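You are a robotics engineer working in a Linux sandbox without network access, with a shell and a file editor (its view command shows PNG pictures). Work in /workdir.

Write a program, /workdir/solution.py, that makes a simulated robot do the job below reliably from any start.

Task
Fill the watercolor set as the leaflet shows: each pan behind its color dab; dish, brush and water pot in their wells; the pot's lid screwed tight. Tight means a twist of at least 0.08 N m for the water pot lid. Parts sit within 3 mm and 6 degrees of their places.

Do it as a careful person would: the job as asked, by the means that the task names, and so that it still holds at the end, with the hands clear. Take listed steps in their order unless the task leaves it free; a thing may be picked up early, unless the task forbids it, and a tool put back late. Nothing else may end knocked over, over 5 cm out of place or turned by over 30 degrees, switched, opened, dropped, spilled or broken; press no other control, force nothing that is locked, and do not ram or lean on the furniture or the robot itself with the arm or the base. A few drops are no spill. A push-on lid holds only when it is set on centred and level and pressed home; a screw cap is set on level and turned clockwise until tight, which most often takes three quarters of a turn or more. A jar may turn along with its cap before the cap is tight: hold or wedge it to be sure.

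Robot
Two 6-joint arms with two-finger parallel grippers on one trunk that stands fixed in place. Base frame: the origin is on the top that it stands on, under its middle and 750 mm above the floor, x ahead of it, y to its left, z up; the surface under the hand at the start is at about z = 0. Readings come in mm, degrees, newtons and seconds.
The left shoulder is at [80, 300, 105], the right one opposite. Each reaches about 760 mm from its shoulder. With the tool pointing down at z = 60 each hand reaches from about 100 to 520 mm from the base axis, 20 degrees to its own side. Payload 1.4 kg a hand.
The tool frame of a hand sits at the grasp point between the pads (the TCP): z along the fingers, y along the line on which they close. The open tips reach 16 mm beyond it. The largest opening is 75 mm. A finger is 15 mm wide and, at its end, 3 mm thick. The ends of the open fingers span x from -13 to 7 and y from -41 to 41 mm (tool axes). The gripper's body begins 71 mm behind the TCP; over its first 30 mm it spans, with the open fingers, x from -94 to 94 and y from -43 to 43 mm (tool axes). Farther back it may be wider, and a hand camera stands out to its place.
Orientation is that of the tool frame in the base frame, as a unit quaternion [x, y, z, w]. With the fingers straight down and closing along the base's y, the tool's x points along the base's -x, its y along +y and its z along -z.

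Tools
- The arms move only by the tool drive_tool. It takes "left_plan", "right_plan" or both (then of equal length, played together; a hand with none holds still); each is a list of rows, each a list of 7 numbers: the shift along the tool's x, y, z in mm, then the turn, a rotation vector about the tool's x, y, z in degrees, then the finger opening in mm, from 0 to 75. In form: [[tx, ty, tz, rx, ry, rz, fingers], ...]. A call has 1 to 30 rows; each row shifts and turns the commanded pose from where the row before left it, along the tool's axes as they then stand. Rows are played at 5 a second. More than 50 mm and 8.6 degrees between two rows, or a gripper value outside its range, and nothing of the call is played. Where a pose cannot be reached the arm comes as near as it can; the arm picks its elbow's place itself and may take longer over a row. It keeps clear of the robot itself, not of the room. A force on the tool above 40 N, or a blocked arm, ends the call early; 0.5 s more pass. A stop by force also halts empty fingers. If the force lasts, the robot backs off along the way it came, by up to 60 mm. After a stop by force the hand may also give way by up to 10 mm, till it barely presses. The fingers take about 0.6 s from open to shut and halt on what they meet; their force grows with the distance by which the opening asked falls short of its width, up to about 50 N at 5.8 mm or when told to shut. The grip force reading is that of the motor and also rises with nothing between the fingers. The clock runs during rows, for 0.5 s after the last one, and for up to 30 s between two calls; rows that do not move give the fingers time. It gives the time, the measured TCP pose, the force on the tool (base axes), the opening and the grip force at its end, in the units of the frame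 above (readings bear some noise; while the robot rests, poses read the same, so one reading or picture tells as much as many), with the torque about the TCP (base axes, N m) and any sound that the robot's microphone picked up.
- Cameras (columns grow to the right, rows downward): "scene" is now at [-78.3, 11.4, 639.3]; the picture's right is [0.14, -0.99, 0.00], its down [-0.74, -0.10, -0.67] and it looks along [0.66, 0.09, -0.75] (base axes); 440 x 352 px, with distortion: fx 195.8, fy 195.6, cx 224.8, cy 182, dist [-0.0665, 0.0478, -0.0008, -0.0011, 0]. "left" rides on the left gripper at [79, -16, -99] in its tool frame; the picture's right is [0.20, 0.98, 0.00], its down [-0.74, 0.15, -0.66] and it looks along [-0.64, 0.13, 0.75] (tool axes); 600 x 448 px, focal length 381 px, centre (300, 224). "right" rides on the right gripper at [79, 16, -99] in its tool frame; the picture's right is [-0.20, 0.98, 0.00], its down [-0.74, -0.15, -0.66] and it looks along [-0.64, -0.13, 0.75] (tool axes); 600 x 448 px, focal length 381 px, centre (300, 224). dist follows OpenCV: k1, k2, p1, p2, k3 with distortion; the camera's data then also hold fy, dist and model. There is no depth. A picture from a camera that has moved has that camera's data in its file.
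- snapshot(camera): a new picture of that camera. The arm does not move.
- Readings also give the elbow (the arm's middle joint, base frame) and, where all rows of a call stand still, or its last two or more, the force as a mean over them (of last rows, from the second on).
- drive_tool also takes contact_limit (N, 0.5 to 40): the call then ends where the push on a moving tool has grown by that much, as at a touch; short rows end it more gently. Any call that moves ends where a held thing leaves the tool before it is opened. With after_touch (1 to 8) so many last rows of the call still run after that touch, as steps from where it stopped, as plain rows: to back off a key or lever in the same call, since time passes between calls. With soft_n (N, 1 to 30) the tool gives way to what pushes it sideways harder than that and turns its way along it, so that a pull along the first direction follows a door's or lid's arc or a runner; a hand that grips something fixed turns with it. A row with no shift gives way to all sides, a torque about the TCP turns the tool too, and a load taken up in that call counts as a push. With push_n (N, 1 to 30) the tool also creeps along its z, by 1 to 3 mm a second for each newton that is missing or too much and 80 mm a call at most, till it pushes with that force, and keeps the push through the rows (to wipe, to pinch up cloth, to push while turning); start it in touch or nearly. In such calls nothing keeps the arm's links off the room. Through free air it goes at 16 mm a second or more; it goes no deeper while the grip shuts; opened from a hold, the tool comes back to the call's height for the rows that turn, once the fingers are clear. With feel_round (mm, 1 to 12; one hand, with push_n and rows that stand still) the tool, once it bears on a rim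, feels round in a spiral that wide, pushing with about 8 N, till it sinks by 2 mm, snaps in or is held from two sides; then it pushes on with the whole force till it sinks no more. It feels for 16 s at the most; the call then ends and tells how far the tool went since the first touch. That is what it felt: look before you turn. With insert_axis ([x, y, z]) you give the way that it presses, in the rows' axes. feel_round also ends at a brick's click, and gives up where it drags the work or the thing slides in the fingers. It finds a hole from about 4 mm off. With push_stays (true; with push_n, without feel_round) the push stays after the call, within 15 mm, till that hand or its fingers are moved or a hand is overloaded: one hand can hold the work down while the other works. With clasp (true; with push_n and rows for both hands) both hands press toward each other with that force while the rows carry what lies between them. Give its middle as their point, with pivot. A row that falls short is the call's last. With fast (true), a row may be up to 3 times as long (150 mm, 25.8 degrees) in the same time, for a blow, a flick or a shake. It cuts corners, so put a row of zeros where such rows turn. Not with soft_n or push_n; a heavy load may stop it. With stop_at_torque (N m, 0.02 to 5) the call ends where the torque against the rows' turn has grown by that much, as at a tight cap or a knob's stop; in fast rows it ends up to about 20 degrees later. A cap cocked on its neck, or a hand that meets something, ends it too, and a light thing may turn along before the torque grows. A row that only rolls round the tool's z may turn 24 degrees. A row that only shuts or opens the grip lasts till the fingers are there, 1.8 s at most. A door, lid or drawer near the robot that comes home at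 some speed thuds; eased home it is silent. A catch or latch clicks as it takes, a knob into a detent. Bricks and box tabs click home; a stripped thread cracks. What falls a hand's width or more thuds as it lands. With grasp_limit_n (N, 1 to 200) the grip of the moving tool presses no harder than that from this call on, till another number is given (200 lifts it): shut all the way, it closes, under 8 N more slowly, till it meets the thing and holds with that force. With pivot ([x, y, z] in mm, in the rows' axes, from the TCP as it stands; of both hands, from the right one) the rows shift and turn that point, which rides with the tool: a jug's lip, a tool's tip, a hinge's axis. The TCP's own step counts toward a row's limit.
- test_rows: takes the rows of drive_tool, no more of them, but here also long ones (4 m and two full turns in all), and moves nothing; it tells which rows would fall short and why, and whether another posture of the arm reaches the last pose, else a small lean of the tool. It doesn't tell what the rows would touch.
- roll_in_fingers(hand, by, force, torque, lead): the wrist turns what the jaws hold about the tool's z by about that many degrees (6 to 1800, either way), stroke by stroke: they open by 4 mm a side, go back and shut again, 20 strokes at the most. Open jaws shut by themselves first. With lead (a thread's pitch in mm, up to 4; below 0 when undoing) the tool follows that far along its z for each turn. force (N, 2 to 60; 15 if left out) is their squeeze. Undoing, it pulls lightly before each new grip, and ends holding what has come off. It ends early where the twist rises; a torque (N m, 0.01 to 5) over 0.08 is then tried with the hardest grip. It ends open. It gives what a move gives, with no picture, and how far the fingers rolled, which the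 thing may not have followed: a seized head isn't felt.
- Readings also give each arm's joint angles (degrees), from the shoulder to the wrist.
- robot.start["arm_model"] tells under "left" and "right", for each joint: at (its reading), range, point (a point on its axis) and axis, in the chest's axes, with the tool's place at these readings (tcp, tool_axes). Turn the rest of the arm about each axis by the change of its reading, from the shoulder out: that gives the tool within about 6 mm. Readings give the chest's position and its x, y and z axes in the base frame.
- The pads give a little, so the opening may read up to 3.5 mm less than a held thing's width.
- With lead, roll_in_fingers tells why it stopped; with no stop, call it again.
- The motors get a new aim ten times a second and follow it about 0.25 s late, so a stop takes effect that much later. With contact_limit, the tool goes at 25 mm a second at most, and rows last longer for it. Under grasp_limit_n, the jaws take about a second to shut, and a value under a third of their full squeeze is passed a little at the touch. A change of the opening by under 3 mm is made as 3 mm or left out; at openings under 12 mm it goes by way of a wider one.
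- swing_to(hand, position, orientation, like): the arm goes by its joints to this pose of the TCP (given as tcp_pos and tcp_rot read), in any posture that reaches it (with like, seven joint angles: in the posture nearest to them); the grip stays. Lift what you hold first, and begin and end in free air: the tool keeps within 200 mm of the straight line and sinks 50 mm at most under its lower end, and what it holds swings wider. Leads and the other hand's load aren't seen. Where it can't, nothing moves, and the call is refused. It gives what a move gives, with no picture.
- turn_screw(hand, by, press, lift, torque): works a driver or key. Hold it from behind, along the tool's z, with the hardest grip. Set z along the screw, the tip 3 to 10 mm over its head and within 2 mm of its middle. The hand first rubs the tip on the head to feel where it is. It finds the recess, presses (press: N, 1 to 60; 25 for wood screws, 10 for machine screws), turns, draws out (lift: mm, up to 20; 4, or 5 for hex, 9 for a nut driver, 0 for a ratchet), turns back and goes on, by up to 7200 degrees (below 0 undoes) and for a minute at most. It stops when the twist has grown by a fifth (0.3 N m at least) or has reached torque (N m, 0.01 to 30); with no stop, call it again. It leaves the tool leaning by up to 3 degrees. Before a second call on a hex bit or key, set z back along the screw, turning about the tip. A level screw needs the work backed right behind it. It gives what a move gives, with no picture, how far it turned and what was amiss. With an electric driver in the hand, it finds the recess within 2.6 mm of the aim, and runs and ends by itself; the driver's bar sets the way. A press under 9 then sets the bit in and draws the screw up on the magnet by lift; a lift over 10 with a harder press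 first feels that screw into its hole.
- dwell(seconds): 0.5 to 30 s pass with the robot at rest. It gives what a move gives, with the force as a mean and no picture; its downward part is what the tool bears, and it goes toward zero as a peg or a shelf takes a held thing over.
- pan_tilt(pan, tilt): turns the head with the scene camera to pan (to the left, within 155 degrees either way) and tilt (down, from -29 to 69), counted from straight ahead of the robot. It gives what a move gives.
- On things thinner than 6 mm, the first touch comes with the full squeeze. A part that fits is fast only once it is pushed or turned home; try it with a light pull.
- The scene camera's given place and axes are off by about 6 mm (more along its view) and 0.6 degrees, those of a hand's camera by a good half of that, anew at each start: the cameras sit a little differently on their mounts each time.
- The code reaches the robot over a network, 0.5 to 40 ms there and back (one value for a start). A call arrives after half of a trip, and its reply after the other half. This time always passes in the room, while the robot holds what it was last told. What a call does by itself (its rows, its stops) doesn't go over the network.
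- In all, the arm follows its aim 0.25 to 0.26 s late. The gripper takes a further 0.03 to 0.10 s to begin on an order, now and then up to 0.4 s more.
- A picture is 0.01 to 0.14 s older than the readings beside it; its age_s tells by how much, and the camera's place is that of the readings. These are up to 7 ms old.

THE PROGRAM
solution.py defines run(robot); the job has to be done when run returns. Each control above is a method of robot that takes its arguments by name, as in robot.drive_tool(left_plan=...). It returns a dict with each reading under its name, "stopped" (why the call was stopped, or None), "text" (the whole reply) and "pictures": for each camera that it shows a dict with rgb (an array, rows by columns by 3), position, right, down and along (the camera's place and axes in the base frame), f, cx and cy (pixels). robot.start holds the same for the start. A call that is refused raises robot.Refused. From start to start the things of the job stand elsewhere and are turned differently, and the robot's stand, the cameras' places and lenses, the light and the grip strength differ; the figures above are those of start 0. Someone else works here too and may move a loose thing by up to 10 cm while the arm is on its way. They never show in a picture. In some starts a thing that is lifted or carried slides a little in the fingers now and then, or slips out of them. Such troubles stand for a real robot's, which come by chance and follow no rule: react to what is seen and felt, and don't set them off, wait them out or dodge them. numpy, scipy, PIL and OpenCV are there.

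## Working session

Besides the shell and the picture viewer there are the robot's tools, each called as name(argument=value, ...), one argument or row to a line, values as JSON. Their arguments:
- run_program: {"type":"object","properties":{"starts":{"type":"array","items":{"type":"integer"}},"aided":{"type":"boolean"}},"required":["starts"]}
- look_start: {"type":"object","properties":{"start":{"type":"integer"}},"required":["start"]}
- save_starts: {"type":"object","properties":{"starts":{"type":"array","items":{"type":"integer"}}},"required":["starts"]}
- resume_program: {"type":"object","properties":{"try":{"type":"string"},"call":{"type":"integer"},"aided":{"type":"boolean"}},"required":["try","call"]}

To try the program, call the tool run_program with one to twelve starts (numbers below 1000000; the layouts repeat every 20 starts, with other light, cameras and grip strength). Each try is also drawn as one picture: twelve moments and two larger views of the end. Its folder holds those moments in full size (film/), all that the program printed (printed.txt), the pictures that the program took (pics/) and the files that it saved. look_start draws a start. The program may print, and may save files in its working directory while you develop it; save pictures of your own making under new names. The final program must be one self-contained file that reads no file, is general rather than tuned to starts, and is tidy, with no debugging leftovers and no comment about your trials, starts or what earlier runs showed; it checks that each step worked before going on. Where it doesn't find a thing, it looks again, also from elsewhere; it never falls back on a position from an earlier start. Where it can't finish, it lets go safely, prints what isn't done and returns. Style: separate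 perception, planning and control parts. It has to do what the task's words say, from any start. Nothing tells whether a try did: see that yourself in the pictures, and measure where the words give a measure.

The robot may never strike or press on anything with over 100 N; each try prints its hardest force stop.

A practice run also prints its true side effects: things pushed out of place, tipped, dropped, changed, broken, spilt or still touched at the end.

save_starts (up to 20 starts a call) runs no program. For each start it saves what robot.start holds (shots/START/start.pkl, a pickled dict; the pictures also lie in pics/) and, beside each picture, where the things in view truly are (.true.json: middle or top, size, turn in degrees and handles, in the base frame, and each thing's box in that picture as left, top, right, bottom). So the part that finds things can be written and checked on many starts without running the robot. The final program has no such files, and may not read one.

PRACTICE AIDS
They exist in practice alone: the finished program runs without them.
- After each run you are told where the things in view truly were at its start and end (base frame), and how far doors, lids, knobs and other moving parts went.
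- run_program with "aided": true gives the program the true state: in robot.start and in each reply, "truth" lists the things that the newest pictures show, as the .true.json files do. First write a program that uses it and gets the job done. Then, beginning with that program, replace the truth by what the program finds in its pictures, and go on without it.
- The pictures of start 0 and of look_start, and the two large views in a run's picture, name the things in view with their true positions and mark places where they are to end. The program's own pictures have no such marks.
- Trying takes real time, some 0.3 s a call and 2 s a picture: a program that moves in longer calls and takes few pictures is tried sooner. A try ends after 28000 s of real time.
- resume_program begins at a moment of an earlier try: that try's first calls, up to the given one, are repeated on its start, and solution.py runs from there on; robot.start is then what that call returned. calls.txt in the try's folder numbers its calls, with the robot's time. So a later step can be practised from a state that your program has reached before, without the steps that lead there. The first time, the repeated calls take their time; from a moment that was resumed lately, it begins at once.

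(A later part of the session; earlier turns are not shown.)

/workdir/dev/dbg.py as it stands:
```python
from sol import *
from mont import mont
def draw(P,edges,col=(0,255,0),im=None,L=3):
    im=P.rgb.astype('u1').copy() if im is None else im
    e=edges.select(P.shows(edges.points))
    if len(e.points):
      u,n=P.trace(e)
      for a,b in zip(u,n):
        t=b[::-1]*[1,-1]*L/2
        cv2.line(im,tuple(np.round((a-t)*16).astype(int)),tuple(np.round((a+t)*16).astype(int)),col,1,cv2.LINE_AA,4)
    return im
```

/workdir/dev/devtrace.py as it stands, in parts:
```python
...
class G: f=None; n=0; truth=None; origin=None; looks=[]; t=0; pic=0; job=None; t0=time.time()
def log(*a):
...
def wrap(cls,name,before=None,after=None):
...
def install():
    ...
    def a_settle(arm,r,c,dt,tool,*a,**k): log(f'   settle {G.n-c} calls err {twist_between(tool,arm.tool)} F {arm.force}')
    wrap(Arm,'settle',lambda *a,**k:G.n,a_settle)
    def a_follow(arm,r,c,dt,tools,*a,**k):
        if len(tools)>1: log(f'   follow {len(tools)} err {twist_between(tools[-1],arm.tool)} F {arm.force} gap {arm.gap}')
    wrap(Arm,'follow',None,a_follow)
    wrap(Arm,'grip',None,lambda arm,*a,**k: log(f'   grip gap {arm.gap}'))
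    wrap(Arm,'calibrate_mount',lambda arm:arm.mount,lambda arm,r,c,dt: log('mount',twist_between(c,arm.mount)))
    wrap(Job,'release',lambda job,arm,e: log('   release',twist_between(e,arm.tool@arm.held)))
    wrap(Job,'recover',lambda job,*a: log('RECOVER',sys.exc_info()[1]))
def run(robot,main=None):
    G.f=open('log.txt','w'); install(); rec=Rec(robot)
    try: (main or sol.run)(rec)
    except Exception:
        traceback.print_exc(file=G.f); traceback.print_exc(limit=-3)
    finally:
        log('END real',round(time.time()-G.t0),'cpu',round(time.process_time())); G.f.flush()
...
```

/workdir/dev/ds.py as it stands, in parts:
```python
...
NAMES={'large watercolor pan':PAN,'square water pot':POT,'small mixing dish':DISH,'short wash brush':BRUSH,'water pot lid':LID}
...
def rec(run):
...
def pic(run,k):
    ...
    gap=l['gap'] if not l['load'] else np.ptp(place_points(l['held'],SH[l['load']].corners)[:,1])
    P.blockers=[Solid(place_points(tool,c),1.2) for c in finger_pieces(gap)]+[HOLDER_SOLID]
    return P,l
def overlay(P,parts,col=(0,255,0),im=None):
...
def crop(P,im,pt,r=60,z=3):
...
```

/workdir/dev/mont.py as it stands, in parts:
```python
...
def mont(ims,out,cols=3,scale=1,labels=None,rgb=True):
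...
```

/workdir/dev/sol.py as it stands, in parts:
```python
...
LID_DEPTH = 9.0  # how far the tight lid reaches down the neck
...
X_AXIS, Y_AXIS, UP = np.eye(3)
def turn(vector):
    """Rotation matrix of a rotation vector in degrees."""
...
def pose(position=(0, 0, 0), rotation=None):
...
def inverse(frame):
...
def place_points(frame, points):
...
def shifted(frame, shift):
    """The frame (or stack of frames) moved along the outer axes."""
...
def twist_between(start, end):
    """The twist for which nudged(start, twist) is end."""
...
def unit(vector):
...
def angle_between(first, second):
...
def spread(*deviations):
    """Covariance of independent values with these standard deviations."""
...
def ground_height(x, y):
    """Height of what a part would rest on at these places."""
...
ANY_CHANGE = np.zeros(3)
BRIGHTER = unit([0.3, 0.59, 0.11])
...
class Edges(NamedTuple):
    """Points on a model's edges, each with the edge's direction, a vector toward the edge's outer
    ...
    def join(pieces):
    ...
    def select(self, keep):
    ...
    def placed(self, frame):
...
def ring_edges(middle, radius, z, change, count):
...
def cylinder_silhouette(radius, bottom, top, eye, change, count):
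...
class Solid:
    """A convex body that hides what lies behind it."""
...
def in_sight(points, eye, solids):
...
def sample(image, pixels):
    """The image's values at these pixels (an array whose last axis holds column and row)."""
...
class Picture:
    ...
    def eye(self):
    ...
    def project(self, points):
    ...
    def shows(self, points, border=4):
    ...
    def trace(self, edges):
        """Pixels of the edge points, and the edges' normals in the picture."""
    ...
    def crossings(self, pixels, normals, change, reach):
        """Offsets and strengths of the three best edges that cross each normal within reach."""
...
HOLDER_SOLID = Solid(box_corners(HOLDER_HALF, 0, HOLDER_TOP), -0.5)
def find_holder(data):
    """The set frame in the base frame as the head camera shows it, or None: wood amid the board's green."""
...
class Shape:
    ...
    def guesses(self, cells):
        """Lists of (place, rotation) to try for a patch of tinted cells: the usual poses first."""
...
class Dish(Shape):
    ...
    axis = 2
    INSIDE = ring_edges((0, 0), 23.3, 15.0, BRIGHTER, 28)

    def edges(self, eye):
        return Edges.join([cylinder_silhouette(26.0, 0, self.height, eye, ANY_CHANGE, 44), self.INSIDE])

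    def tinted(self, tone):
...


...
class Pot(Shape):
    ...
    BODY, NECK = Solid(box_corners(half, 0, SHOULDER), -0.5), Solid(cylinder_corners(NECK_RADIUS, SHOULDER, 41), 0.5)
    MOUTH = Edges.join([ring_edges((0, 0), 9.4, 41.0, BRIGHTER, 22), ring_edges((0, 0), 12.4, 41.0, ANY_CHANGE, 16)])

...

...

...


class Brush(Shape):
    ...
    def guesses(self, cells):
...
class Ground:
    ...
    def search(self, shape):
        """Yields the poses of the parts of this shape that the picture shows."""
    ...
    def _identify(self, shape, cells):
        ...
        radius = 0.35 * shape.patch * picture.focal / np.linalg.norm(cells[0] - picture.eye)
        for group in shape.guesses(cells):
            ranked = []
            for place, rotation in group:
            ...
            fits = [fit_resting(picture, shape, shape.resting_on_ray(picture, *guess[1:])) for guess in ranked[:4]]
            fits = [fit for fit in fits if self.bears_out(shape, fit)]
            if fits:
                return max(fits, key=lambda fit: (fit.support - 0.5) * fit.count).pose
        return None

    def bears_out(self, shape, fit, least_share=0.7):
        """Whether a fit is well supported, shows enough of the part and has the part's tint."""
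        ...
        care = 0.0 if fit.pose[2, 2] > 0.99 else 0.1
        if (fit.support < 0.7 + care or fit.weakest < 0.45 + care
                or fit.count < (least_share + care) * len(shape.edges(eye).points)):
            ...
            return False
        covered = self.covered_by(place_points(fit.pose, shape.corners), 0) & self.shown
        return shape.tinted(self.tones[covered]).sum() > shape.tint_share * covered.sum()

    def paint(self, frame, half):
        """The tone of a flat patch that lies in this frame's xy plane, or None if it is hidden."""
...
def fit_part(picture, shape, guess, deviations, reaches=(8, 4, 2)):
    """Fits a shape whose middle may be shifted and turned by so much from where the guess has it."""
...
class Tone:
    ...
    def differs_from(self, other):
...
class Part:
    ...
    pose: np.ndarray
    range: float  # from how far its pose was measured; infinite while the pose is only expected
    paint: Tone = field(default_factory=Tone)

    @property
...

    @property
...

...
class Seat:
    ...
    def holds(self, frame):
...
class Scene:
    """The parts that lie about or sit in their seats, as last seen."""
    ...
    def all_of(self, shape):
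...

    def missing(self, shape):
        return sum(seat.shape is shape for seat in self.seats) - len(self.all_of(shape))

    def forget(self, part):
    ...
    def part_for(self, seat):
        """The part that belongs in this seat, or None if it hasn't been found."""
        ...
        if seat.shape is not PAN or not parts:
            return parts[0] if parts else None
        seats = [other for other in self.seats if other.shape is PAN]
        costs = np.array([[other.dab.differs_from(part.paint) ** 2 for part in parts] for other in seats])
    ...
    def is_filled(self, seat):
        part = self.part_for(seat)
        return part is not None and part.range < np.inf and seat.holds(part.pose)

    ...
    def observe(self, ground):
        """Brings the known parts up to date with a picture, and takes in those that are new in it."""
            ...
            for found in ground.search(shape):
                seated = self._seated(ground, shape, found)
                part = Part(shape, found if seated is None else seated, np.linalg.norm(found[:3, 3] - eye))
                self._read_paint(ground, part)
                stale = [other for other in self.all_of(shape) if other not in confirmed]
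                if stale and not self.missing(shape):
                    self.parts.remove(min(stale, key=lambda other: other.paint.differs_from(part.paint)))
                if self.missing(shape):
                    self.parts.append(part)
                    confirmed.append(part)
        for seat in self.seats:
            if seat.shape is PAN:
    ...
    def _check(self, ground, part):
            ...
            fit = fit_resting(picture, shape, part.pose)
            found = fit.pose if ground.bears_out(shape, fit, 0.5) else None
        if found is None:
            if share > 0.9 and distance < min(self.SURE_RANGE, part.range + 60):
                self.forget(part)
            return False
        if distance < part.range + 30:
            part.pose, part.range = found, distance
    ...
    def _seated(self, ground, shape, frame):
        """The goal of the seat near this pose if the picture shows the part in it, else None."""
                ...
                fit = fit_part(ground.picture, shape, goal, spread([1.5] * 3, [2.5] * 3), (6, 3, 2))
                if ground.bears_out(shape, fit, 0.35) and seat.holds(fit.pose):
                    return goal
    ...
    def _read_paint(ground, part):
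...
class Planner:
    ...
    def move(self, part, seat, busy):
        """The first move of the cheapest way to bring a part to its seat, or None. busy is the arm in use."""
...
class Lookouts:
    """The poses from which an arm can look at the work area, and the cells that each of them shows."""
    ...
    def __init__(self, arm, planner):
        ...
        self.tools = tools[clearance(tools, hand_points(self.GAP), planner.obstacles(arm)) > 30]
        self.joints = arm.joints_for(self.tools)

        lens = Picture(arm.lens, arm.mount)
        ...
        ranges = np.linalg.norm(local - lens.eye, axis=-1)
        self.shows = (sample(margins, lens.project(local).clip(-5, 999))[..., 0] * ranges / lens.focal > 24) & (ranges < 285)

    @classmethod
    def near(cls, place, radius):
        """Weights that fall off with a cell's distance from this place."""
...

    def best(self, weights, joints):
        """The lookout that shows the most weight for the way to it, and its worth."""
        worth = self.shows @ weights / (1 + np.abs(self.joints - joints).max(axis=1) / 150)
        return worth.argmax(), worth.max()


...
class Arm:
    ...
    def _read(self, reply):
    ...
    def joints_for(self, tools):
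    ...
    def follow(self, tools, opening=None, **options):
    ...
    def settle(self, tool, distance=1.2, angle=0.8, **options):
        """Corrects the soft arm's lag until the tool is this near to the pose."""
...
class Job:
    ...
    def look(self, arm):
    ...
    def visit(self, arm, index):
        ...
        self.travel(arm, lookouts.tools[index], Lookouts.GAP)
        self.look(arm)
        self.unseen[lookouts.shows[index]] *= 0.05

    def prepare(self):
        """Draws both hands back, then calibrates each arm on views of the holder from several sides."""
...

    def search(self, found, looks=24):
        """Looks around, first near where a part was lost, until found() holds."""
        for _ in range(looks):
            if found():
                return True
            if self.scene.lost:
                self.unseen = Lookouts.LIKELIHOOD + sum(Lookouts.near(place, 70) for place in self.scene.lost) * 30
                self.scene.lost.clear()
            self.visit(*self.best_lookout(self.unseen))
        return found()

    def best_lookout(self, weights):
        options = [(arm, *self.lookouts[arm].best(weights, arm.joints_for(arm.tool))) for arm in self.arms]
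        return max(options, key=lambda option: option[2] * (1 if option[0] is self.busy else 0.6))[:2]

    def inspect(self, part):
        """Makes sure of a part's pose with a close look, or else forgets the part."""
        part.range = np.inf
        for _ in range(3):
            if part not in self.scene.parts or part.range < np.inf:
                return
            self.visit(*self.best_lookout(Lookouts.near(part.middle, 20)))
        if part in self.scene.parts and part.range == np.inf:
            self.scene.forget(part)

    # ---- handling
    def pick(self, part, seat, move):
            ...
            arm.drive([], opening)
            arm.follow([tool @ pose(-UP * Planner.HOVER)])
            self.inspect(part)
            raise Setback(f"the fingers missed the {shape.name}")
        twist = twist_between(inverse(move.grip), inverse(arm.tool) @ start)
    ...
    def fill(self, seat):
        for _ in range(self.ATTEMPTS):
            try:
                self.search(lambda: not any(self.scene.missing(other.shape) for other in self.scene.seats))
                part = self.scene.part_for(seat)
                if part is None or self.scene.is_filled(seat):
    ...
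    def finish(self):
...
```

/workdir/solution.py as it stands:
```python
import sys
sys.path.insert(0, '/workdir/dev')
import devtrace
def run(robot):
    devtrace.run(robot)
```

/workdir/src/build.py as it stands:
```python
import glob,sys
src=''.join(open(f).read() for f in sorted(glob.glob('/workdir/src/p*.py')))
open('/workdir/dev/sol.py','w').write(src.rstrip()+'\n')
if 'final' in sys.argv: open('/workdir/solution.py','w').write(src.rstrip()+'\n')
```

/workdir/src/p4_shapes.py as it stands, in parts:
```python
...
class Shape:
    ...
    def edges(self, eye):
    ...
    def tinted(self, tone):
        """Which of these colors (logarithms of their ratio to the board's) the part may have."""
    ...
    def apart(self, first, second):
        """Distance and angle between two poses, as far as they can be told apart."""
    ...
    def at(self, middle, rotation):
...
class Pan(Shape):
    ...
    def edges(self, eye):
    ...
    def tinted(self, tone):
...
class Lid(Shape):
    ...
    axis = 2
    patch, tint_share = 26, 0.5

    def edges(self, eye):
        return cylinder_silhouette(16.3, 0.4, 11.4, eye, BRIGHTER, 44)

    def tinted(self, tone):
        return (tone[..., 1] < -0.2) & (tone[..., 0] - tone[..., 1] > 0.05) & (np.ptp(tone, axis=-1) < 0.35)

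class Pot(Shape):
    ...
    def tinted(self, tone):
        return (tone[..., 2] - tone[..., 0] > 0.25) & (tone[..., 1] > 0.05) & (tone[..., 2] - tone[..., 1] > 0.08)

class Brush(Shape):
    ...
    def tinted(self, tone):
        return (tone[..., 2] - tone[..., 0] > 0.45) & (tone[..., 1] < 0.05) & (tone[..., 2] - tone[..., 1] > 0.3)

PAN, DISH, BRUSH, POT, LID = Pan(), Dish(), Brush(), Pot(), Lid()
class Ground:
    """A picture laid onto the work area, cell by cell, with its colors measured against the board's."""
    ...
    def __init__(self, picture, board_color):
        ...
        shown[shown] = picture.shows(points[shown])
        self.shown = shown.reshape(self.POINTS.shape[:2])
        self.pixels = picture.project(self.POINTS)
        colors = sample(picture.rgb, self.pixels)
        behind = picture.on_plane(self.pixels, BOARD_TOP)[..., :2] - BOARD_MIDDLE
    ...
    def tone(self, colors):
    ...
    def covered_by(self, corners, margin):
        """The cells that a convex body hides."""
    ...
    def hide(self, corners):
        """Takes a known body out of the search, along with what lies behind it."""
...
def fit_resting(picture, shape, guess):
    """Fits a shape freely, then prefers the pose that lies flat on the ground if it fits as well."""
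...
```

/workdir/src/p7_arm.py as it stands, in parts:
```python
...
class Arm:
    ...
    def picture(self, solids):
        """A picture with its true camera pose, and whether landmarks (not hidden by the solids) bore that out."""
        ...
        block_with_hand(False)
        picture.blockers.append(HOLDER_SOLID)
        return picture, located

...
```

View /workdir/v/a.png

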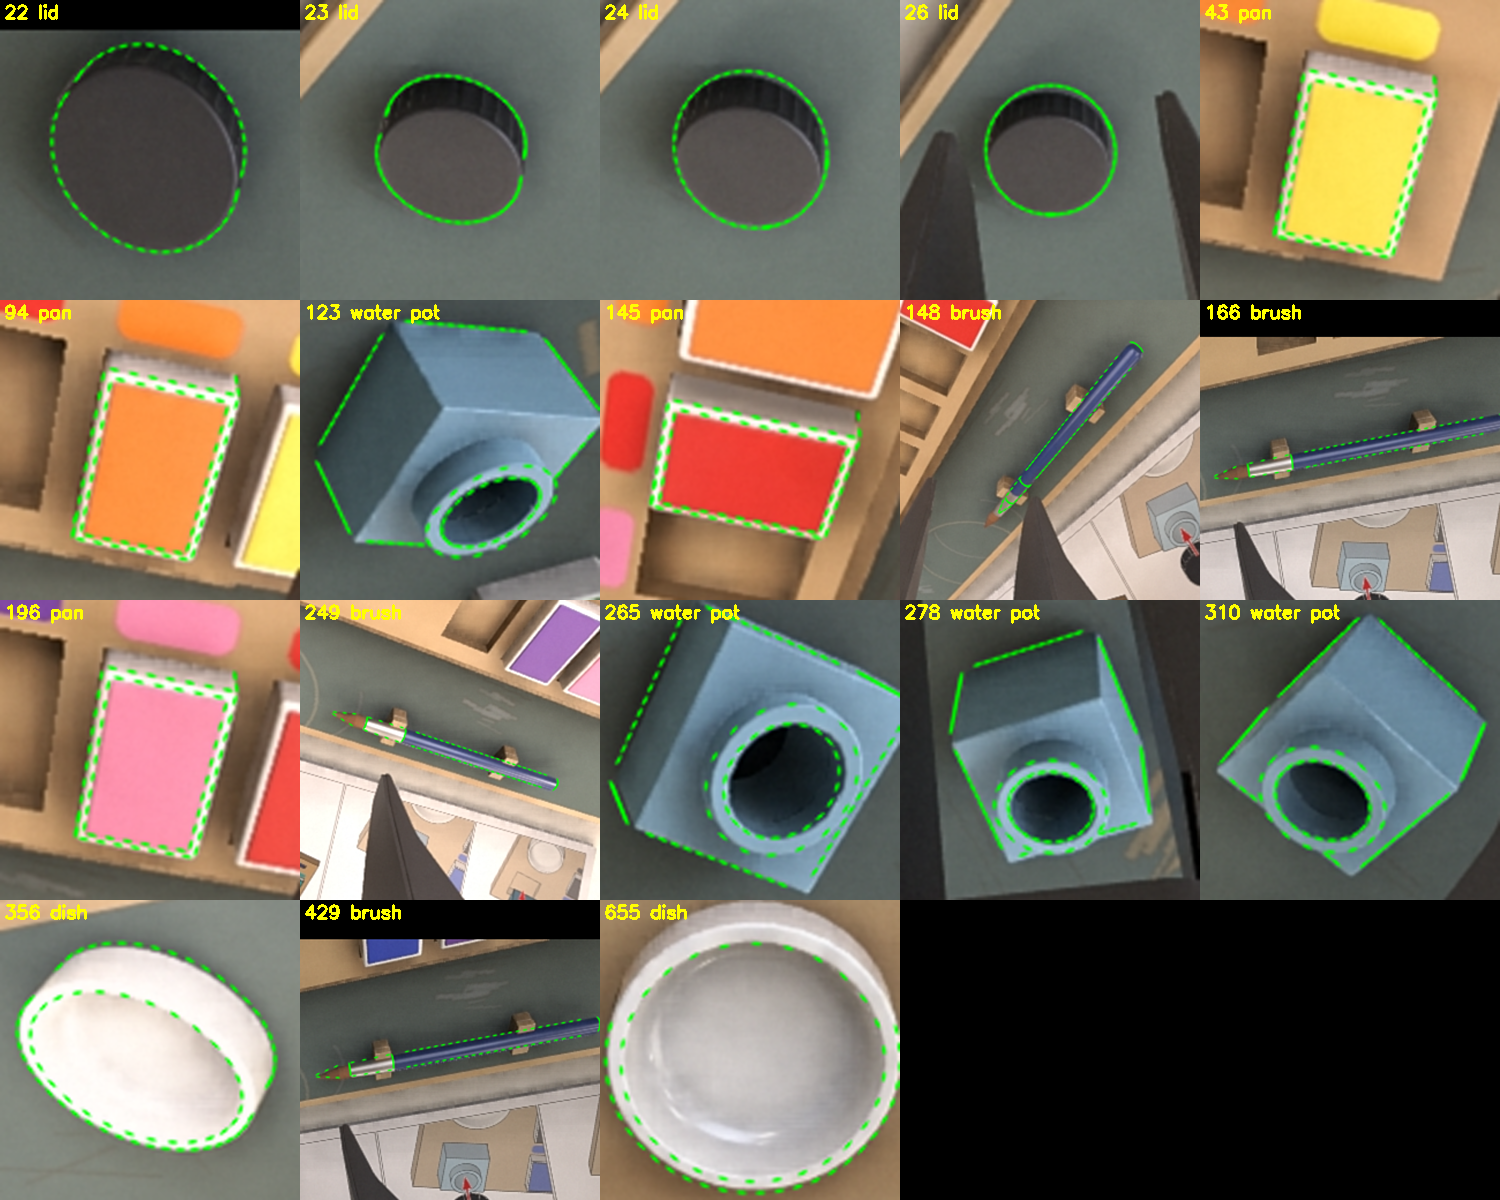

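```bash
cd /workdir; python3 - <<'EOF'
def sub(f,a,b,cnt=1):
    s=open(f).read(); assert a in s,(f,a); open(f,'w').write(s.replace(a,b,cnt))
sub('src/p7_arm.py',"        picture.blockers.append(HOLDER_SOLID)\n","")
sub('src/p4_shapes.py',"""        self.shown = shown.reshape(self.POINTS.shape[:2])
""","""        self.shown = shown.reshape(self.POINTS.shape[:2])
        picture.blockers.append(HOLDER_SOLID)
""")
sub('dev/ds.py',"+[HOLDER_SOLID]\n","\n")
EOF
python3 src/build.py; cd dev; cat >> ds.py <<'EOF'
def truths(l):
    out=[]
    for x in l['truth'] or []:
        sh=NAMES.get(x['name'])
        if sh is None: continue
        mid=np.array(x['centre'])-l['origin']
        if sh is BRUSH: mid=mid+[0.3,0,0]
        R=turn((0,0,x['yaw']+(90 if sh is PAN else 0)))
        out.append((sh,sh.at(mid,R),x['tilt'] if sh is not BRUSH else 0))
    return out
def share(P,sh,fr,others=()):
    pts=sh.edges(place_points(inverse(fr),P.eye)).placed(fr).points
    pts=pts[pts[:,2]>ground_height(*place_points(fr,sh.middle)[:2])-1]
    s=P.shows(pts)&in_sight(pts,P.eye,[HOLDER_SOLID]+[Solid(place_points(f,o.corners),0) for o,f,_ in others if f is not fr])
    return s.mean() if len(pts) else 0
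EOF
cat > t2.py <<'EOF'
from ds import *
import sys
run='007*'
T={s:[] for s in (POT,BRUSH,LID,DISH)}; 
for k in list(rec(run)['by'])[::3]:
    P,l=pic(run,k); g=Ground(P,l['board']); tr=truths(l)
    for sh,fr,t in tr:
        if sh in T and np.linalg.norm(fr[:3,3]-P.eye)<300 and share(P,sh,fr,tr)>0.9:
            if sh is BRUSH: pts=place_points(fr,np.c_[np.linspace(-65,25,40),np.zeros(40),np.full(40,4)]); v=g.tone(sample(P.rgb,P.project(pts)))
            else:
                cov=g.covered_by(place_points(fr,(sh.corners-sh.middle)*.85+sh.middle),0)&g.shown; v=g.tones[cov]
            T[sh].append((k,np.percentile(np.c_[v[:,1],v[:,2]-v[:,0],v[:,2]-v[:,1],v[:,0]-v[:,1]],[25,50,75],axis=0)))
for sh,v in T.items():
    a=np.array([x[1] for x in v]); print(sh.name,len(a),' cols g, b-r, b-g, r-g ; rows q25,50,75')
    for q in range(3): print('  min',a[:,q].min(0),'med',np.median(a[:,q],0),'max',a[:,q].max(0))
EOF
python3 t2.py
```

```text
water pot 31  cols g, b-r, b-g, r-g ; rows q25,50,75
  min [-0.25  0.2   0.1  -0.17] med [-0.02  0.26  0.14 -0.16] max [ 0.31  0.3   0.16 -0.14]
  min [ 0.06  0.25  0.15 -0.16] med [ 0.29  0.3   0.16 -0.14] max [ 0.4   0.35  0.19 -0.12]
  min [ 0.3   0.31  0.17 -0.13] med [ 0.4   0.34  0.18 -0.12] max [ 0.46  0.37  0.2  -0.08]
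brush 17  cols g, b-r, b-g, r-g ; rows q25,50,75
  min [-0.44  0.2   0.23 -0.11] med [-0.08  0.28  0.29 -0.02] max [0.08 0.5  0.45 0.01]
  min [-0.39  0.26  0.24 -0.06] med [ 0.06  0.29  0.3  -0.01] max [0.21 0.52 0.47 0.01]
  min [-0.35  0.3   0.28 -0.04] med [ 0.13  0.34  0.34 -0.01] max [0.27 0.6  0.5  0.05]
lid 27  cols g, b-r, b-g, r-g ; rows q25,50,75
  min [-0.65 -0.16 -0.02  0.09] med [-0.52 -0.1   0.02  0.11] max [-0.37 -0.06  0.06  0.12]
  min [-0.56 -0.15 -0.01  0.11] med [-0.47 -0.09  0.03  0.12] max [-0.3  -0.05  0.07  0.14]
  min [-0.54 -0.11  0.02  0.12] med [-0.45 -0.08  0.04  0.13] max [-0.25 -0.01  0.08  0.15]
dish 19  cols g, b-r, b-g, r-g ; rows q25,50,75
  min [ 0.31 -0.16 -0.03  0.06] med [ 0.47 -0.12 -0.    0.09] max [ 0.59 -0.05  0.03  0.1 ]
  min [ 0.5  -0.11  0.    0.07] med [ 0.6  -0.08  0.02  0.1 ] max [ 0.68 -0.03  0.04  0.11]
  min [ 0.62 -0.08  0.02  0.09] med [ 0.68 -0.06  0.04  0.12] max [ 0.73 -0.01  0.05  0.13]
```

```bash
cd /workdir; python3 - <<'EOF'
def sub(f,a,b,cnt=1):
    s=open(f).read(); assert a in s,(f,a); open(f,'w').write(s.replace(a,b,cnt))
f='src/p4_shapes.py'
sub(f,"""        return (tone[..., 2] - tone[..., 0] > 0.25) & (tone[..., 1] > 0.05) & (tone[..., 2] - tone[..., 1] > 0.08)""",
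"""        return (tone[..., 1] - tone[..., 0] > 0.08) & (np.abs(tone[..., 2] - tone[..., 1] - 0.18) < 0.11)""")
sub(f,"""        return (tone[..., 2] - tone[..., 0] > 0.45) & (tone[..., 1] < 0.05) & (tone[..., 2] - tone[..., 1] > 0.3)""",
"""        return (tone[..., 2] - tone[..., 0] > 0.17) & (tone[..., 2] - tone[..., 1] > 0.2) & (tone[..., 1] < 0.35)""")
sub(f,"""    patch, tint_share = 26, 0.5

    def edges(self, eye):
        return cylinder_silhouette(16.3, 0.4, 11.4, eye, BRIGHTER, 44)
""","""    patch, tint_share = 26, 0.5
    TOP = ring_edges((0, 0), 16.1, 11.6, -BRIGHTER, 30)

    def edges(self, eye):
        outline = cylinder_silhouette(16.3, 0.4, 11.4, eye, ANY_CHANGE, 44)
        return Edges.join([outline, self.TOP.select((self.TOP.outward @ unit(eye) > 0.3) & (eye[2] > 30))])
""")
EOF
python3 src/build.py; cd dev; cat > t3.py <<'EOF'
# fit from truth: support stats and pose errors per shape
from ds import *
import sys
run=sys.argv[1]; step=int(sys.argv[2])
T={}
for k in list(rec(run)['by'])[::step]:
    P,l=pic(run,k); g=Ground(P,l['board']); tr=truths(l)
    for sh,fr,t in sorted(tr,key=lambda x:np.linalg.norm(x[1][:3,3]-P.eye)):
        if t==0 and np.linalg.norm(fr[:3,3]-P.eye)<290 and share(P,sh,fr,tr)>0.85:
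            fit=fit_resting(P,sh,fr); cov=g.covered_by(place_points(fit.pose,sh.corners),0)&g.shown
            e=place_points(fit.pose,sh.middle)-place_points(fr,sh.middle)
            T.setdefault(sh.name+('H' if fr[2,3]>=17.5 and abs(fr[0,3])<70 else ''),[]).append((fit.support,fit.weakest,sh.tinted(g.tones[cov]).sum()/max(1,cov.sum()),np.linalg.norm(e[:2]),e[2],sh.apart(fit.pose,fr)[1],k))
        g.hide(place_points(fr,sh.corners))
for n,v in T.items():
    v=np.array(v); print(n,len(v),'sup weak tint exy ez ang')
    print('  min',v[:,:6].min(0),'q5',np.percentile(v[:,:6],5,0),'\n  med',np.median(v[:,:6],0),'max',v[:,:6].max(0),'worst',v[np.argsort(v[:,0])[:4],6],v[np.argsort(-v[:,3])[:3],6])
EOF
python3 t3.py '007*' 1
```

```text
pan 371 sup weak tint exy ez ang
  min [ 0.81  0.49  0.1   0.01 -0.82  0.04] q5 [ 0.88  0.73  0.14  0.07 -0.34  0.11] 
  med [0.95 0.86 0.25 0.29 0.07 0.3 ] max [0.98 0.97 0.87 1.58 0.97 0.86] worst [358. 275. 320.  49.] [114. 366. 287.]
water pot 68 sup weak tint exy ez ang
  min [ 0.85  0.62  0.6   0.05 -1.64  0.07] q5 [ 0.88  0.66  0.63  0.11 -1.55  0.25] 
  med [ 0.91  0.79  0.77  0.68 -0.95  0.52] max [0.95 0.89 0.96 2.27 0.29 0.86] worst [143. 304. 497. 679.] [143. 304.  77.]
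lid 84 sup weak tint exy ez ang
  min [ 0.76  0.34  0.75  0.1  -0.53  0.01] q5 [ 0.79  0.45  0.78  0.15 -0.35  0.06] 
  med [0.88 0.7  0.84 0.36 0.38 0.24] max [0.93 0.87 0.91 1.14 1.33 2.33] worst [669. 629. 122. 175.] [497. 679. 643.]
dish 59 sup weak tint exy ez ang
  min [ 0.67  0.42  0.73  0.02 -2.04  0.01] q5 [ 0.71  0.57  0.74  0.06 -1.21  0.02] 
  med [ 0.86  0.71  0.89  0.32 -0.83  0.1 ] max [ 0.9   0.77  0.95  1.3  -0.53  0.32] worst [356. 155. 357. 256.] [256. 104. 155.]
panH 726 sup weak tint exy ez ang
  min [ 0.82  0.44  0.06  0.03 -6.4   0.04] q5 [ 0.89  0.6   0.13  0.21 -1.51  0.31] 
  med [ 0.95  0.82  0.21  0.73 -0.29  0.91] max [0.99 0.99 0.89 7.16 6.04 5.86] worst [399. 287. 446. 625.] [603. 505. 419.]
brush 35 sup weak tint exy ez ang
  min [ 0.73  0.58  0.3   0.15 -0.62  0.01] q5 [ 0.74  0.62  0.38  0.19 -0.35  0.03] 
  med [0.81 0.73 0.44 0.51 0.02 0.27] max [0.87 0.83 0.57 1.18 0.37 0.57] worst [211. 580. 151.  72.] [561. 627. 403.]
dishH 11 sup weak tint exy ez ang
  min [ 0.74  0.22  0.76  0.41 -2.69  0.08] q5 [ 0.75  0.29  0.76  0.55 -2.36  0.13] 
  med [ 0.82  0.61  0.89  1.22 -1.69  0.38] max [ 0.92  0.82  0.92  1.87 -1.24  0.69] worst [654. 713. 727. 698.] [665. 692. 656.]
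brushH 2 sup weak tint exy ez ang
  min [0.93 0.92 0.45 0.4  0.25 0.45] q5 [0.93 0.92 0.45 0.41 0.29 0.46] 
  med [0.93 0.92 0.46 0.52 0.67 0.52] max [0.94 0.93 0.47 0.64 1.1  0.58] worst [711. 712.] [711. 712.]
```

```bash
cd /workdir/dev; cat > t4.py <<'EOF'
from ds import *
import sys
run=sys.argv[1]; T={}
for k in list(rec(run)['by']):
    l=rec(run)['by'][k]; tr=truths(l); P=None
    for sh,fr,t in tr:
        if sh is PAN and k%5 or t or np.linalg.norm(fr[:3,3]-l['camera'][:3,3])>250 or abs(fr[1,3])<140 and sh is not BRUSH: continue
        if P is None: P,l=pic(run,k); g=Ground(P,l['board'])
        if share(P,sh,fr,tr)<0.9: continue
        fit=fit_part(P,sh,fr,spread([1,1,0.02],[0.02,0.02,1]),(4,2))
        e=sh.edges(place_points(inverse(fit.pose),P.eye)); w=e.placed(fit.pose); s=P.shows(w.points); e=e.select(s); w=w.select(s)
        u,n=P.trace(w); off,st=P.crossings(u,n,w.change,2.5); mm=off[:,0]*np.linalg.norm(w.points-P.eye,axis=1)/P.focal
        for p,o,m,s_ in zip(e.points,e.outward,mm,st[:,0]):
            key=(sh.name,round(p[2],1) if abs(p[2]*10-round(p[2]*10))<1e-6 and (abs(o[2])>0 or sh is not BRUSH) else 'side',round(np.hypot(*p[:2]),1) if sh.round or p[2]==41 else round(max(abs(p[0])-sh.half[0],abs(p[1])-sh.half[1]),1) if sh is not BRUSH else 0,round(o[2],1) if sh is not BRUSH else 0)
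            T.setdefault(key,[]).append((m,s_))
for k,v in sorted(T.items(),key=str):
    v=np.array(v)
    if len(v)>60: print(k,len(v),'med %.2f'%np.median(v[v[:,1]>4,0]),'iqr',np.percentile(v[v[:,1]>4,0],[25,75]),'strong %.2f'%(v[:,1]>4).mean())
print({x['name']:x['size'] for l in rec(run)['looks'] for x in l['truth']})
EOF
python3 t4.py '007*'
```

```text
('brush', 'side', 0, 0) 709 med -0.02 iqr [-0.27  0.04] strong 0.97
('dish', np.float64(0.0), np.float64(26.0), np.float64(-1.0)) 489 med -0.17 iqr [-0.35 -0.07] strong 1.00
('dish', np.float64(1.2), np.float64(26.0), np.float64(0.0)) 68 med -0.11 iqr [-0.25 -0.  ] strong 0.85
('dish', np.float64(13.8), np.float64(26.0), np.float64(0.0)) 68 med 0.09 iqr [-0.07  0.16] strong 0.85
('dish', np.float64(15.0), np.float64(23.3), np.float64(0.0)) 950 med -0.53 iqr [-0.87 -0.2 ] strong 0.96
('dish', np.float64(15.0), np.float64(26.0), np.float64(1.0)) 994 med -0.33 iqr [-0.62 -0.14] strong 1.00
('lid', 'side', np.float64(16.3), np.float64(0.0)) 183 med 0.07 iqr [-0.64  0.32] strong 1.00
('lid', np.float64(0.4), np.float64(16.3), np.float64(-1.0)) 915 med -0.01 iqr [-0.07  0.06] strong 1.00
('lid', np.float64(11.4), np.float64(16.3), np.float64(1.0)) 1103 med -0.01 iqr [-0.47  0.21] strong 0.97
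('lid', np.float64(11.6), np.float64(16.1), np.float64(0.0)) 381 med 0.21 iqr [-0.01  0.34] strong 1.00
('pan', 'side', np.float64(-1.3), np.float64(0.0)) 1268 med -0.06 iqr [-0.13  0.  ] strong 1.00
('pan', 'side', np.float64(0.0), np.float64(0.0)) 179 med -0.25 iqr [-0.38 -0.14] strong 1.00
('pan', np.float64(0.3), np.float64(0.0), np.float64(-1.0)) 570 med -0.01 iqr [-0.06  0.05] strong 1.00
('pan', np.float64(13.5), np.float64(0.0), np.float64(0.0)) 1428 med 0.09 iqr [0.02 0.16] strong 1.00
('pan', np.float64(13.5), np.float64(0.0), np.float64(1.0)) 252 med 0.10 iqr [0.04 0.18] strong 1.00
('pan', np.float64(6.9), np.float64(0.0), np.float64(0.0)) 89 med -0.21 iqr [-0.31 -0.09] strong 0.99
('water pot', 'side', np.float64(0.0), np.float64(0.0)) 695 med -0.11 iqr [-0.18 -0.05] strong 1.00
('water pot', np.float64(0.0), np.float64(0.0), np.float64(-1.0)) 802 med -0.02 iqr [-0.07  0.03] strong 1.00
('water pot', np.float64(31.0), np.float64(0.0), np.float64(1.0)) 693 med 0.09 iqr [0.03 0.17] strong 1.00
('water pot', np.float64(41.0), np.float64(12.4), np.float64(0.0)) 557 med -0.08 iqr [-0.4   0.33] strong 1.00
('water pot', np.float64(41.0), np.float64(9.4), np.float64(0.0)) 770 med -0.02 iqr [-0.31  0.23] strong 1.00Traceback (most recent call last):
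  File "/workdir/dev/t4.py", line 19, in <module>
    print({x['name']:x['size'] for l in rec(run)['looks'] for x in l['truth']})
                     ~^^^^^^^^
KeyError: 'size'
```

```bash
cd /workdir/dev; cat > t5.py <<'EOF'
from ds import *
import sys
run=sys.argv[1]; T={}
for k in list(rec(run)['by']):
    l=rec(run)['by'][k]; tr=truths(l); P=None
    for sh,fr,t in tr:
        if sh in(PAN,BRUSH) or t or np.linalg.norm(fr[:3,3]-l['camera'][:3,3])>270 or abs(fr[1,3])<140: continue
        if P is None: P,l=pic(run,k); g=Ground(P,l['board'])
        if share(P,sh,fr,tr)<0.9: continue
        e=sh.edges(place_points(inverse(fr),P.eye)); w=e.placed(fr); s=P.shows(w.points); e=e.select(s); w=w.select(s)
        u,n=P.trace(w); off,st=P.crossings(u,n,w.change,3)
        rad=unit(e.points*[1,1,0])@fr[:3,:3].T
        J=np.array([((P.project(w.points+0.1*d)-u)*n).sum(1)*10 for d in (rad,UP,X_AXIS,Y_AXIS)]).T
        for p,o,j,m,s_ in zip(e.points,e.outward,J,off[:,0],st[:,0]):
            if (sh.round or p[2]==41) and s_>5: T.setdefault((sh.name,round(float(p[2]),1),round(float(np.hypot(*p[:2])),1),round(float(o[2]),1)),[]).append((*j,m))
for k,v in sorted(T.items(),key=str):
    v=np.array(v)
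    if len(v)<150: continue
    w=np.ones(len(v))
    for _ in range(10):
        x=np.linalg.lstsq(v[:,:2]*w[:,None],v[:,4]*w,rcond=None)[0]; r=v[:,4]-v[:,:2]@x; w=1/np.sqrt(1+(r/.7)**2)
    print(k,len(v),'dr dz',x,'res',np.median(abs(r)))
print({x['name']:x.get('size') for l in rec(run)['looks'] for x in l['truth']})
EOF
python3 t5.py '007*'
```

```text
('dish', 0.0, 26.0, -1.0) 723 dr dz [-0.11  0.86] res 0.12430998613641009
('dish', 15.0, 23.3, 0.0) 1205 dr dz [-0.44 -0.71] res 0.2720957505409092
('dish', 15.0, 26.0, 1.0) 1289 dr dz [-0.03 -0.8 ] res 0.11378235805421155
('lid', 0.4, 16.3, -1.0) 1269 dr dz [ 0.14 -0.  ] res 0.1574825542682519
('lid', 11.4, 16.3, 1.0) 1420 dr dz [-0.26  0.37] res 0.4735216833612193
('lid', 11.6, 16.1, 0.0) 553 dr dz [ 0.02 -0.73] res 0.25369457091081415
('water pot', 41.0, 12.4, 0.0) 874 dr dz [ 0.02 -0.89] res 0.4708822249748873
('water pot', 41.0, 9.4, 0.0) 1200 dr dz [-0.01 -0.8 ] res 0.35816415653676476
{'large watercolor pan': [22.0, 32.0, 14.0], 'square water pot': [36.0, 36.0, 41.0], 'short wash brush': [140.0, 8.0, 8.0], 'small mixing dish': [52.0, 52.0, 15.0], 'water pot lid': [33.0, 33.0, 12.0], 'wooden pan holder': [270.0, 140.0, 18.0], 'watercolor board': [880.0, 270.0, 23.0], 'napkin': None}
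```

```bash
cd /workdir; cat > dev/ed.py <<'EOF'
def sub(f,a,b,cnt=1):
    f=__import__('glob').glob('/workdir/src/'+f+'*.py')[0]
    s=open(f).read(); assert a in s,(f,a); open(f,'w').write(s.replace(a,b,cnt))
EOF
cd dev; python3 - <<'EOF'
from ed import sub
sub('p4',"ring_edges((0, 0), 23.3, 15.0, BRIGHTER, 28)","ring_edges((0, 0), 22.9, 14.3, BRIGHTER, 20)")
sub('p4',"cylinder_silhouette(26.0, 0, self.height, eye, ANY_CHANGE, 44)","cylinder_silhouette(25.95, 0.8, 14.2, eye, ANY_CHANGE, 44)")
sub('p4',"ring_edges((0, 0), 16.1, 11.6, -BRIGHTER, 30)","ring_edges((0, 0), 16.15, 11.0, -BRIGHTER, 30)")
sub('p4',"cylinder_silhouette(16.3, 0.4, 11.4,","cylinder_silhouette(16.35, 0.4, 11.3,")
sub('p4',"ring_edges((0, 0), 9.4, 41.0, BRIGHTER, 22), ring_edges((0, 0), 12.4, 41.0, ANY_CHANGE, 16)","ring_edges((0, 0), 9.4, 40.2, BRIGHTER, 22), ring_edges((0, 0), 12.4, 40.2, ANY_CHANGE, 16)")
sub('p4',"""        for group in shape.guesses(cells):
            ranked = []""","""        rival = 0.0  # an unusual pose has to fit clearly better than the usual ones did
        for group in shape.guesses(cells):
            ranked = []""")
sub('p4',"""            fits = [fit for fit in fits if self.bears_out(shape, fit)]
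            if fits:
                return max(fits, key=lambda fit: (fit.support - 0.5) * fit.count).pose
""","""            good = [fit for fit in fits if self.bears_out(shape, fit) and fit.support > rival]
            if good:
                return max(good, key=lambda fit: (fit.support - 0.5) * fit.count).pose
            rival = 0.1 + max([fit.support for fit in fits], default=0)
""")
sub('p4',"""        if (fit.support < 0.7 + care or fit.weakest < 0.45 + care""","""        if (fit.support < 0.7 + care or fit.weakest < 0.38 + care""")
sub('p4',"""        covered = self.covered_by(place_points(fit.pose, shape.corners), 0) & self.shown
        return shape.tinted(self.tones[covered]).sum() > shape.tint_share * covered.sum()
""","""        return self.has_tint(shape, fit.pose)

    def has_tint(self, shape, frame):
        covered = self.covered_by(place_points(frame, shape.corners), 0) & self.shown
        return shape.tinted(self.tones[covered]).sum() > 0.5 * shape.tint_share * covered.sum()
""")
sub('p5',"""            found = fit.pose if ground.bears_out(shape, fit, 0.5) else None
        if found is None:
            if share > 0.9 and distance < min(self.SURE_RANGE, part.range + 60):
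                self.forget(part)
            return False
""","""            if not ground.bears_out(shape, fit, 0.5):
                plain_view = share > 0.75 and distance < min(self.SURE_RANGE, part.range + 80)
                if plain_view and not (fit.support > 0.55 and ground.has_tint(shape, fit.pose)):
                    self.forget(part)
                return False
            found = fit.pose
""")
sub('p5',"if ground.bears_out(shape, fit, 0.35) and seat.holds(fit.pose):","if fit.support > 0.7 and fit.count > 20 and ground.has_tint(shape, goal) and seat.holds(fit.pose):")
EOF
python3 ../src/build.py; cat > t6.py <<'EOF'
# detection from scratch
from ds import *
import sys,time
run=sys.argv[1]; step=int(sys.argv[2]); R={}; FP=[]; MISS=[]; t0=time.time(); n=0
for k in list(rec(run)['by'])[4::step]:
    P,l=pic(run,k); tr=truths(l)
    if l['load']: continue
    P0,_=pic(run,k); g=Ground(P,l['board']); sc=Scene(); n+=1
    for sh,fr,t in tr:
        for s in sc.seats:
            if s.shape is sh and sh.apart(fr,s.goal)[0]<3 and len(sys.argv)<4: sc.parts.append(Part(sh,s.goal,170))
    known=list(sc.parts); sc.observe(g)
    for p in known:
        if p not in sc.parts: print('seated gone',k,p.shape.name,p.middle)
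    used=[]
    for sh,fr,t in tr:
        m=place_points(fr,sh.middle); c=[p for p in sc.all_of(sh) if np.linalg.norm(p.middle-m)<4 and (t or sh.apart(p.pose,fr)[1]<6)]; used+=c
        if any(p in known for p in c): continue
        if np.linalg.norm(m-P.eye)<285 and share(P0,sh,fr,tr)>0.9:
            R.setdefault(sh.name,[]).append(bool(c))
            if not c: MISS.append((k,sh,fr))
    FP+=[(k,p.shape,p.pose) for p in sc.parts if p not in used and p not in known]
print({k:(sum(v),len(v)) for k,v in R.items()},'FP',[(k,s.name,place_points(f,s.middle).round().tolist(),round(angle_between(f[:3,2],UP))) for k,s,f in FP],'t',(time.time()-t0)/n)
ims=[];lab=[]
for tag,L in(('miss',MISS[:15]),('FP',FP[:10])):
  for k,sh,fr in L:
    P,l=pic(run,k); ims.append(cv2.resize(crop(P,overlay(P,[(sh,fr)]),place_points(fr,sh.middle),130 if sh is BRUSH else 70),(280,280))); lab.append(f'{tag} {k} {sh.name}')
if ims: mont(ims,'/workdir/v/a.png',5,1,lab)
EOF
python3 t6.py '007*' 3
```

```text
{'pan': (132, 133), 'lid': (28, 29), 'dish': (20, 20), 'water pot': (16, 16), 'brush': (4, 4)} FP [(146, 'brush', [124.0, 18.0, 23.0], 0), (329, 'pan', [-63.0, 24.0, 38.0], 88), (611, 'lid', [158.0, 421.0, 17.0], 38), (698, 'brush', [126.0, -2.0, 22.0], 6)] t 0.756731904654139
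```

View /workdir/v/a.png

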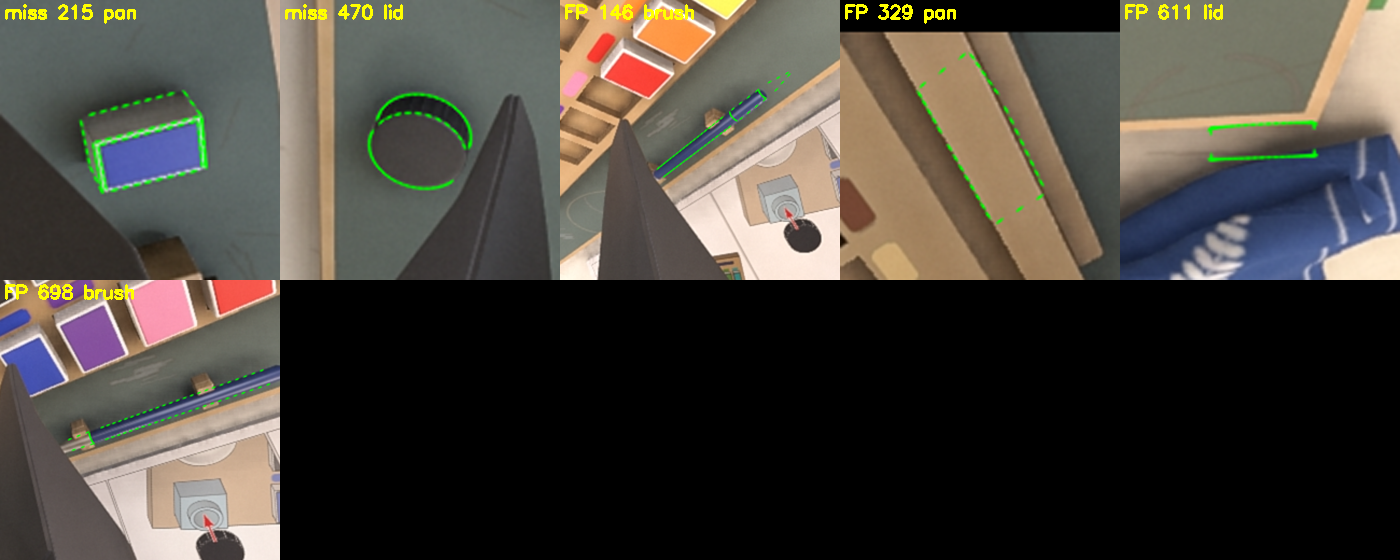

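```bash
cd /workdir/dev; python3 - <<'EOF'
from ed import sub
sub('p5',"""                seated = self._seated(ground, shape, found)
                part = Part(shape, found if seated is None else seated, np.linalg.norm(found[:3, 3] - eye))
                self._read_paint(ground, part)
                stale = [other for other in self.all_of(shape) if other not in confirmed]
                if stale and not self.missing(shape):
                    self.parts.remove(min(stale, key=lambda other: other.paint.differs_from(part.paint)))
                if self.missing(shape):
                    self.parts.append(part)
                    confirmed.append(part)
""","""                part = Part(shape, found)
                self._read_paint(ground, part)
                unseen = [other for other in self.all_of(shape) if other not in confirmed]
                if unseen and not self.is_missing(shape):  # the one most like it may have been moved here
                    min(unseen, key=lambda other: other.paint.differs_from(part.paint)).range = np.inf
                self.parts.append(part)
                confirmed.append(part)
""")
sub('p5',"""    range: float  # from how far its pose was measured; infinite while the pose is only expected
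    paint: Tone = field(default_factory=Tone)
""","""    range: float = np.inf  # from how far a picture has confirmed the pose
    paint: Tone = field(default_factory=Tone)

    @property
    def confirmed(self):
        return self.range < np.inf
""")
sub('p5',"""    def missing(self, shape):
        return sum(seat.shape is shape for seat in self.seats) - len(self.all_of(shape))
""","""    def is_missing(self, shape):
        return len(self.all_of(shape)) < sum(seat.shape is shape for seat in self.seats)
""")
sub('p5',"            return parts[0] if parts else None\n","            return min(parts, key=lambda part: np.linalg.norm(part.middle), default=None)\n")
sub('p5',"part.range < np.inf and seat.holds","part.confirmed and seat.holds")
sub('p8',"""    def search(self, found, looks=24):
        \"\"\"Looks around, first near where a part was lost, until found() holds.\"\"\"
        for _ in range(looks):
            if found():
                return True
            if self.scene.lost:
                self.unseen = Lookouts.LIKELIHOOD + sum(Lookouts.near(place, 70) for place in self.scene.lost) * 30
                self.scene.lost.clear()
            self.visit(*self.best_lookout(self.unseen))
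        return found()
""","""    def take_stock(self, looks):
        \"\"\"Confirms the parts that are in doubt, and takes up to so many looks for those that are missing.\"\"\"
        scene = self.scene
        for step in range(looks + 16):
            if scene.lost:
                self.unseen = Lookouts.LIKELIHOOD + 30 * sum(Lookouts.near(place, 70) for place in scene.lost)
                scene.lost.clear()
            doubtful = [part for part in scene.parts if not part.confirmed]
            if doubtful:
                self.inspect(min(doubtful, key=lambda part: np.linalg.norm(part.middle - self.busy.tool[:3, 3])))
            elif step < looks and any(scene.is_missing(seat.shape) for seat in scene.seats):
                self.visit(*self.best_lookout(self.unseen))
            else:
                return
""")
sub('p8',"""        part.range = np.inf
        for _ in range(3):
            if part not in self.scene.parts or part.range < np.inf:
                return
            self.visit(*self.best_lookout(Lookouts.near(part.middle, 20)))
        if part in self.scene.parts and part.range == np.inf:
            self.scene.forget(part)
""","""        tried = []
        for _ in range(3):
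            weights = Lookouts.near(part.middle, 45 if part.shape is BRUSH else 20)
            for other in self.scene.parts:
                weights += 0.15 * Lookouts.near(other.middle, 20) * (not other.confirmed)
            tried.append(self.best_lookout(weights, tried))
            self.visit(*tried[-1])
            if part.confirmed or part not in self.scene.parts:
                return
        self.scene.forget(part)
""")
sub('p8',"""    def best_lookout(self, weights):
        options = [(arm, *self.lookouts[arm].best(weights, arm.joints_for(arm.tool))) for arm in self.arms]
        return max(options, key=lambda option: option[2] * (1 if option[0] is self.busy else 0.6))[:2]
""","""    def best_lookout(self, weights, tried=()):
        \"\"\"The arm and the lookout that show most of these weights, unlike those tried.\"\"\"
        worths = [self.lookouts[arm].worths(weights, [index for other, index in tried if other is arm])
                  * (1 if arm is self.busy else 0.6) for arm in self.arms]
        side = np.argmax([worth.max() for worth in worths])
        return self.arms[side], worths[side].argmax()
""")
sub('p6',"""    def best(self, weights, joints):
        \"\"\"The lookout that shows the most weight for the way to it, and its worth.\"\"\"
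        worth = self.shows @ weights / (1 + np.abs(self.joints - joints).max(axis=1) / 150)
        return worth.argmax(), worth.max()
""","""    def worths(self, weights, tried):
        \"\"\"How much weight each lookout shows, less for a far view, a long way and one like those tried.\"\"\"
        ways = np.abs(self.joints - self.arm.joints_for(self.arm.tool)).max(axis=1)
        fresh = np.linalg.norm(self.tools[:, None, :3, 3] - self.tools[tried, :3, 3], axis=2).min(axis=1, initial=99) > 60
        return (self.shows * self.nearness) @ weights * fresh / (1 + ways / 200)
""")
sub('p6',"""        self.joints = arm.joints_for(self.tools)
""","""        self.arm, self.joints = arm, arm.joints_for(self.tools)
""")
sub('p6',"""> 24) & (ranges < 285)
""","""> 24) & (ranges < 285)
        self.nearness = 200 / ranges
""")
sub('p8',"""            arm.follow([tool @ pose(-UP * Planner.HOVER)])
            self.inspect(part)
""","""            arm.follow([tool @ pose(-UP * Planner.HOVER)])
            part.range = np.inf
""")
sub('p8',"""        self.look(arm)
        if part in self.scene.parts and part.range == np.inf:
            self.inspect(part)
""","""        self.look(arm)
""")
sub('p8',"""        for _ in range(self.ATTEMPTS):
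            try:
                self.search(lambda: not any(self.scene.missing(other.shape) for other in self.scene.seats))
""","""        for _ in range(self.ATTEMPTS):
            try:
                self.take_stock(30 if self.scene.lost or self.scene.is_missing(seat.shape) else 0)
""")
sub('p8',"""                    self.inspect(part)
                else:""","""                    part.range = np.inf
                else:""")
sub('p8',"""        self.look(arm)
        if self.scene.part_for(seat) is not part or np.any(np.greater(shape.apart(part.pose, move.start), 8)):
""","""        part.range = np.inf
        self.look(arm)
        if (self.scene.part_for(seat) is not part or not part.confirmed
                or np.any(np.greater(shape.apart(part.pose, move.start), 8))):
""")
s=open('devtrace.py').read()
s=s.replace("""    try: (main or sol.run)(rec)""","""    try:
        import cfg
        cfg.main(rec)""")
s=s.replace("""def run(robot,main=None):""","""def save_state(job):
    robots=[a.robot for a in job.arms]; L=job.lookouts
    for a in job.arms: a.robot=None
    job.lookouts={}
    class Pk(pickle.Pickler):
        def persistent_id(s,o): return o.name if isinstance(o,Shape) else None
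    Pk(open(f'state_{G.n}.pkl','wb')).dump((job,G.origin))
    job.lookouts=L
    for a,r in zip(job.arms,robots): a.robot=r
def load_state(path,robot):
    SH={s.name:s for s in (PAN,DISH,BRUSH,POT,LID)}
    class Un(pickle.Unpickler):
        def persistent_load(s,n): return SH[n]
    job,G.origin=Un(open(path,'rb')).load()
    for a in job.arms: a.robot=robot
    for a in job.arms: job.lookouts[a]=Lookouts(a,job.planner)
    return job
def run(robot,main=None):""")
s=s.replace("    wrap(Job,'recover'","    wrap(Job,'fill',lambda job,seat:(save_state(job),log('FILL',seat.name)))\n    wrap(Job,'recover'")
open('devtrace.py','w').write(s)
EOF
python3 ../src/build.py
cat > cfg.py <<'EOF'
from sol import *
import devtrace
from devtrace import log, save_state, G
def screw(job,arm,target):
    save_state(job); log('SAVED')
    tool=target@inverse(arm.held)
    arm.settle(shifted(tool,UP*(LID_DEPTH+3)),0.7,0.5)
    job.look(arm)
    for dz in (9,7,5,3,1,-1,-3):
        arm.follow([shifted(tool,UP*dz)])
        log('dz',dz,twist_between(target,arm.tool@arm.held),arm.force,arm.torque)
        if arm.force[2]>6: break
    r=arm.robot.roll_in_fingers(hand=arm.hand,by=900,force=15,torque=0.2,lead=3)
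    log(r['text'])
    arm._read(r); arm.aim=arm.reading
    log(twist_between(target,arm.tool@arm.held))
Job.screw=screw
def main(robot):
    job = Job(robot, inverse(find_holder(robot.start["pictures"]["scene"])))
    job.prepare()
    job.take_stock(30)
    job.fill(job.scene.seats[-2])
    Job.ATTEMPTS=2
    job.fill(job.scene.seats[-1])
    job.finish()
EOF
```

```text
(no output)
```

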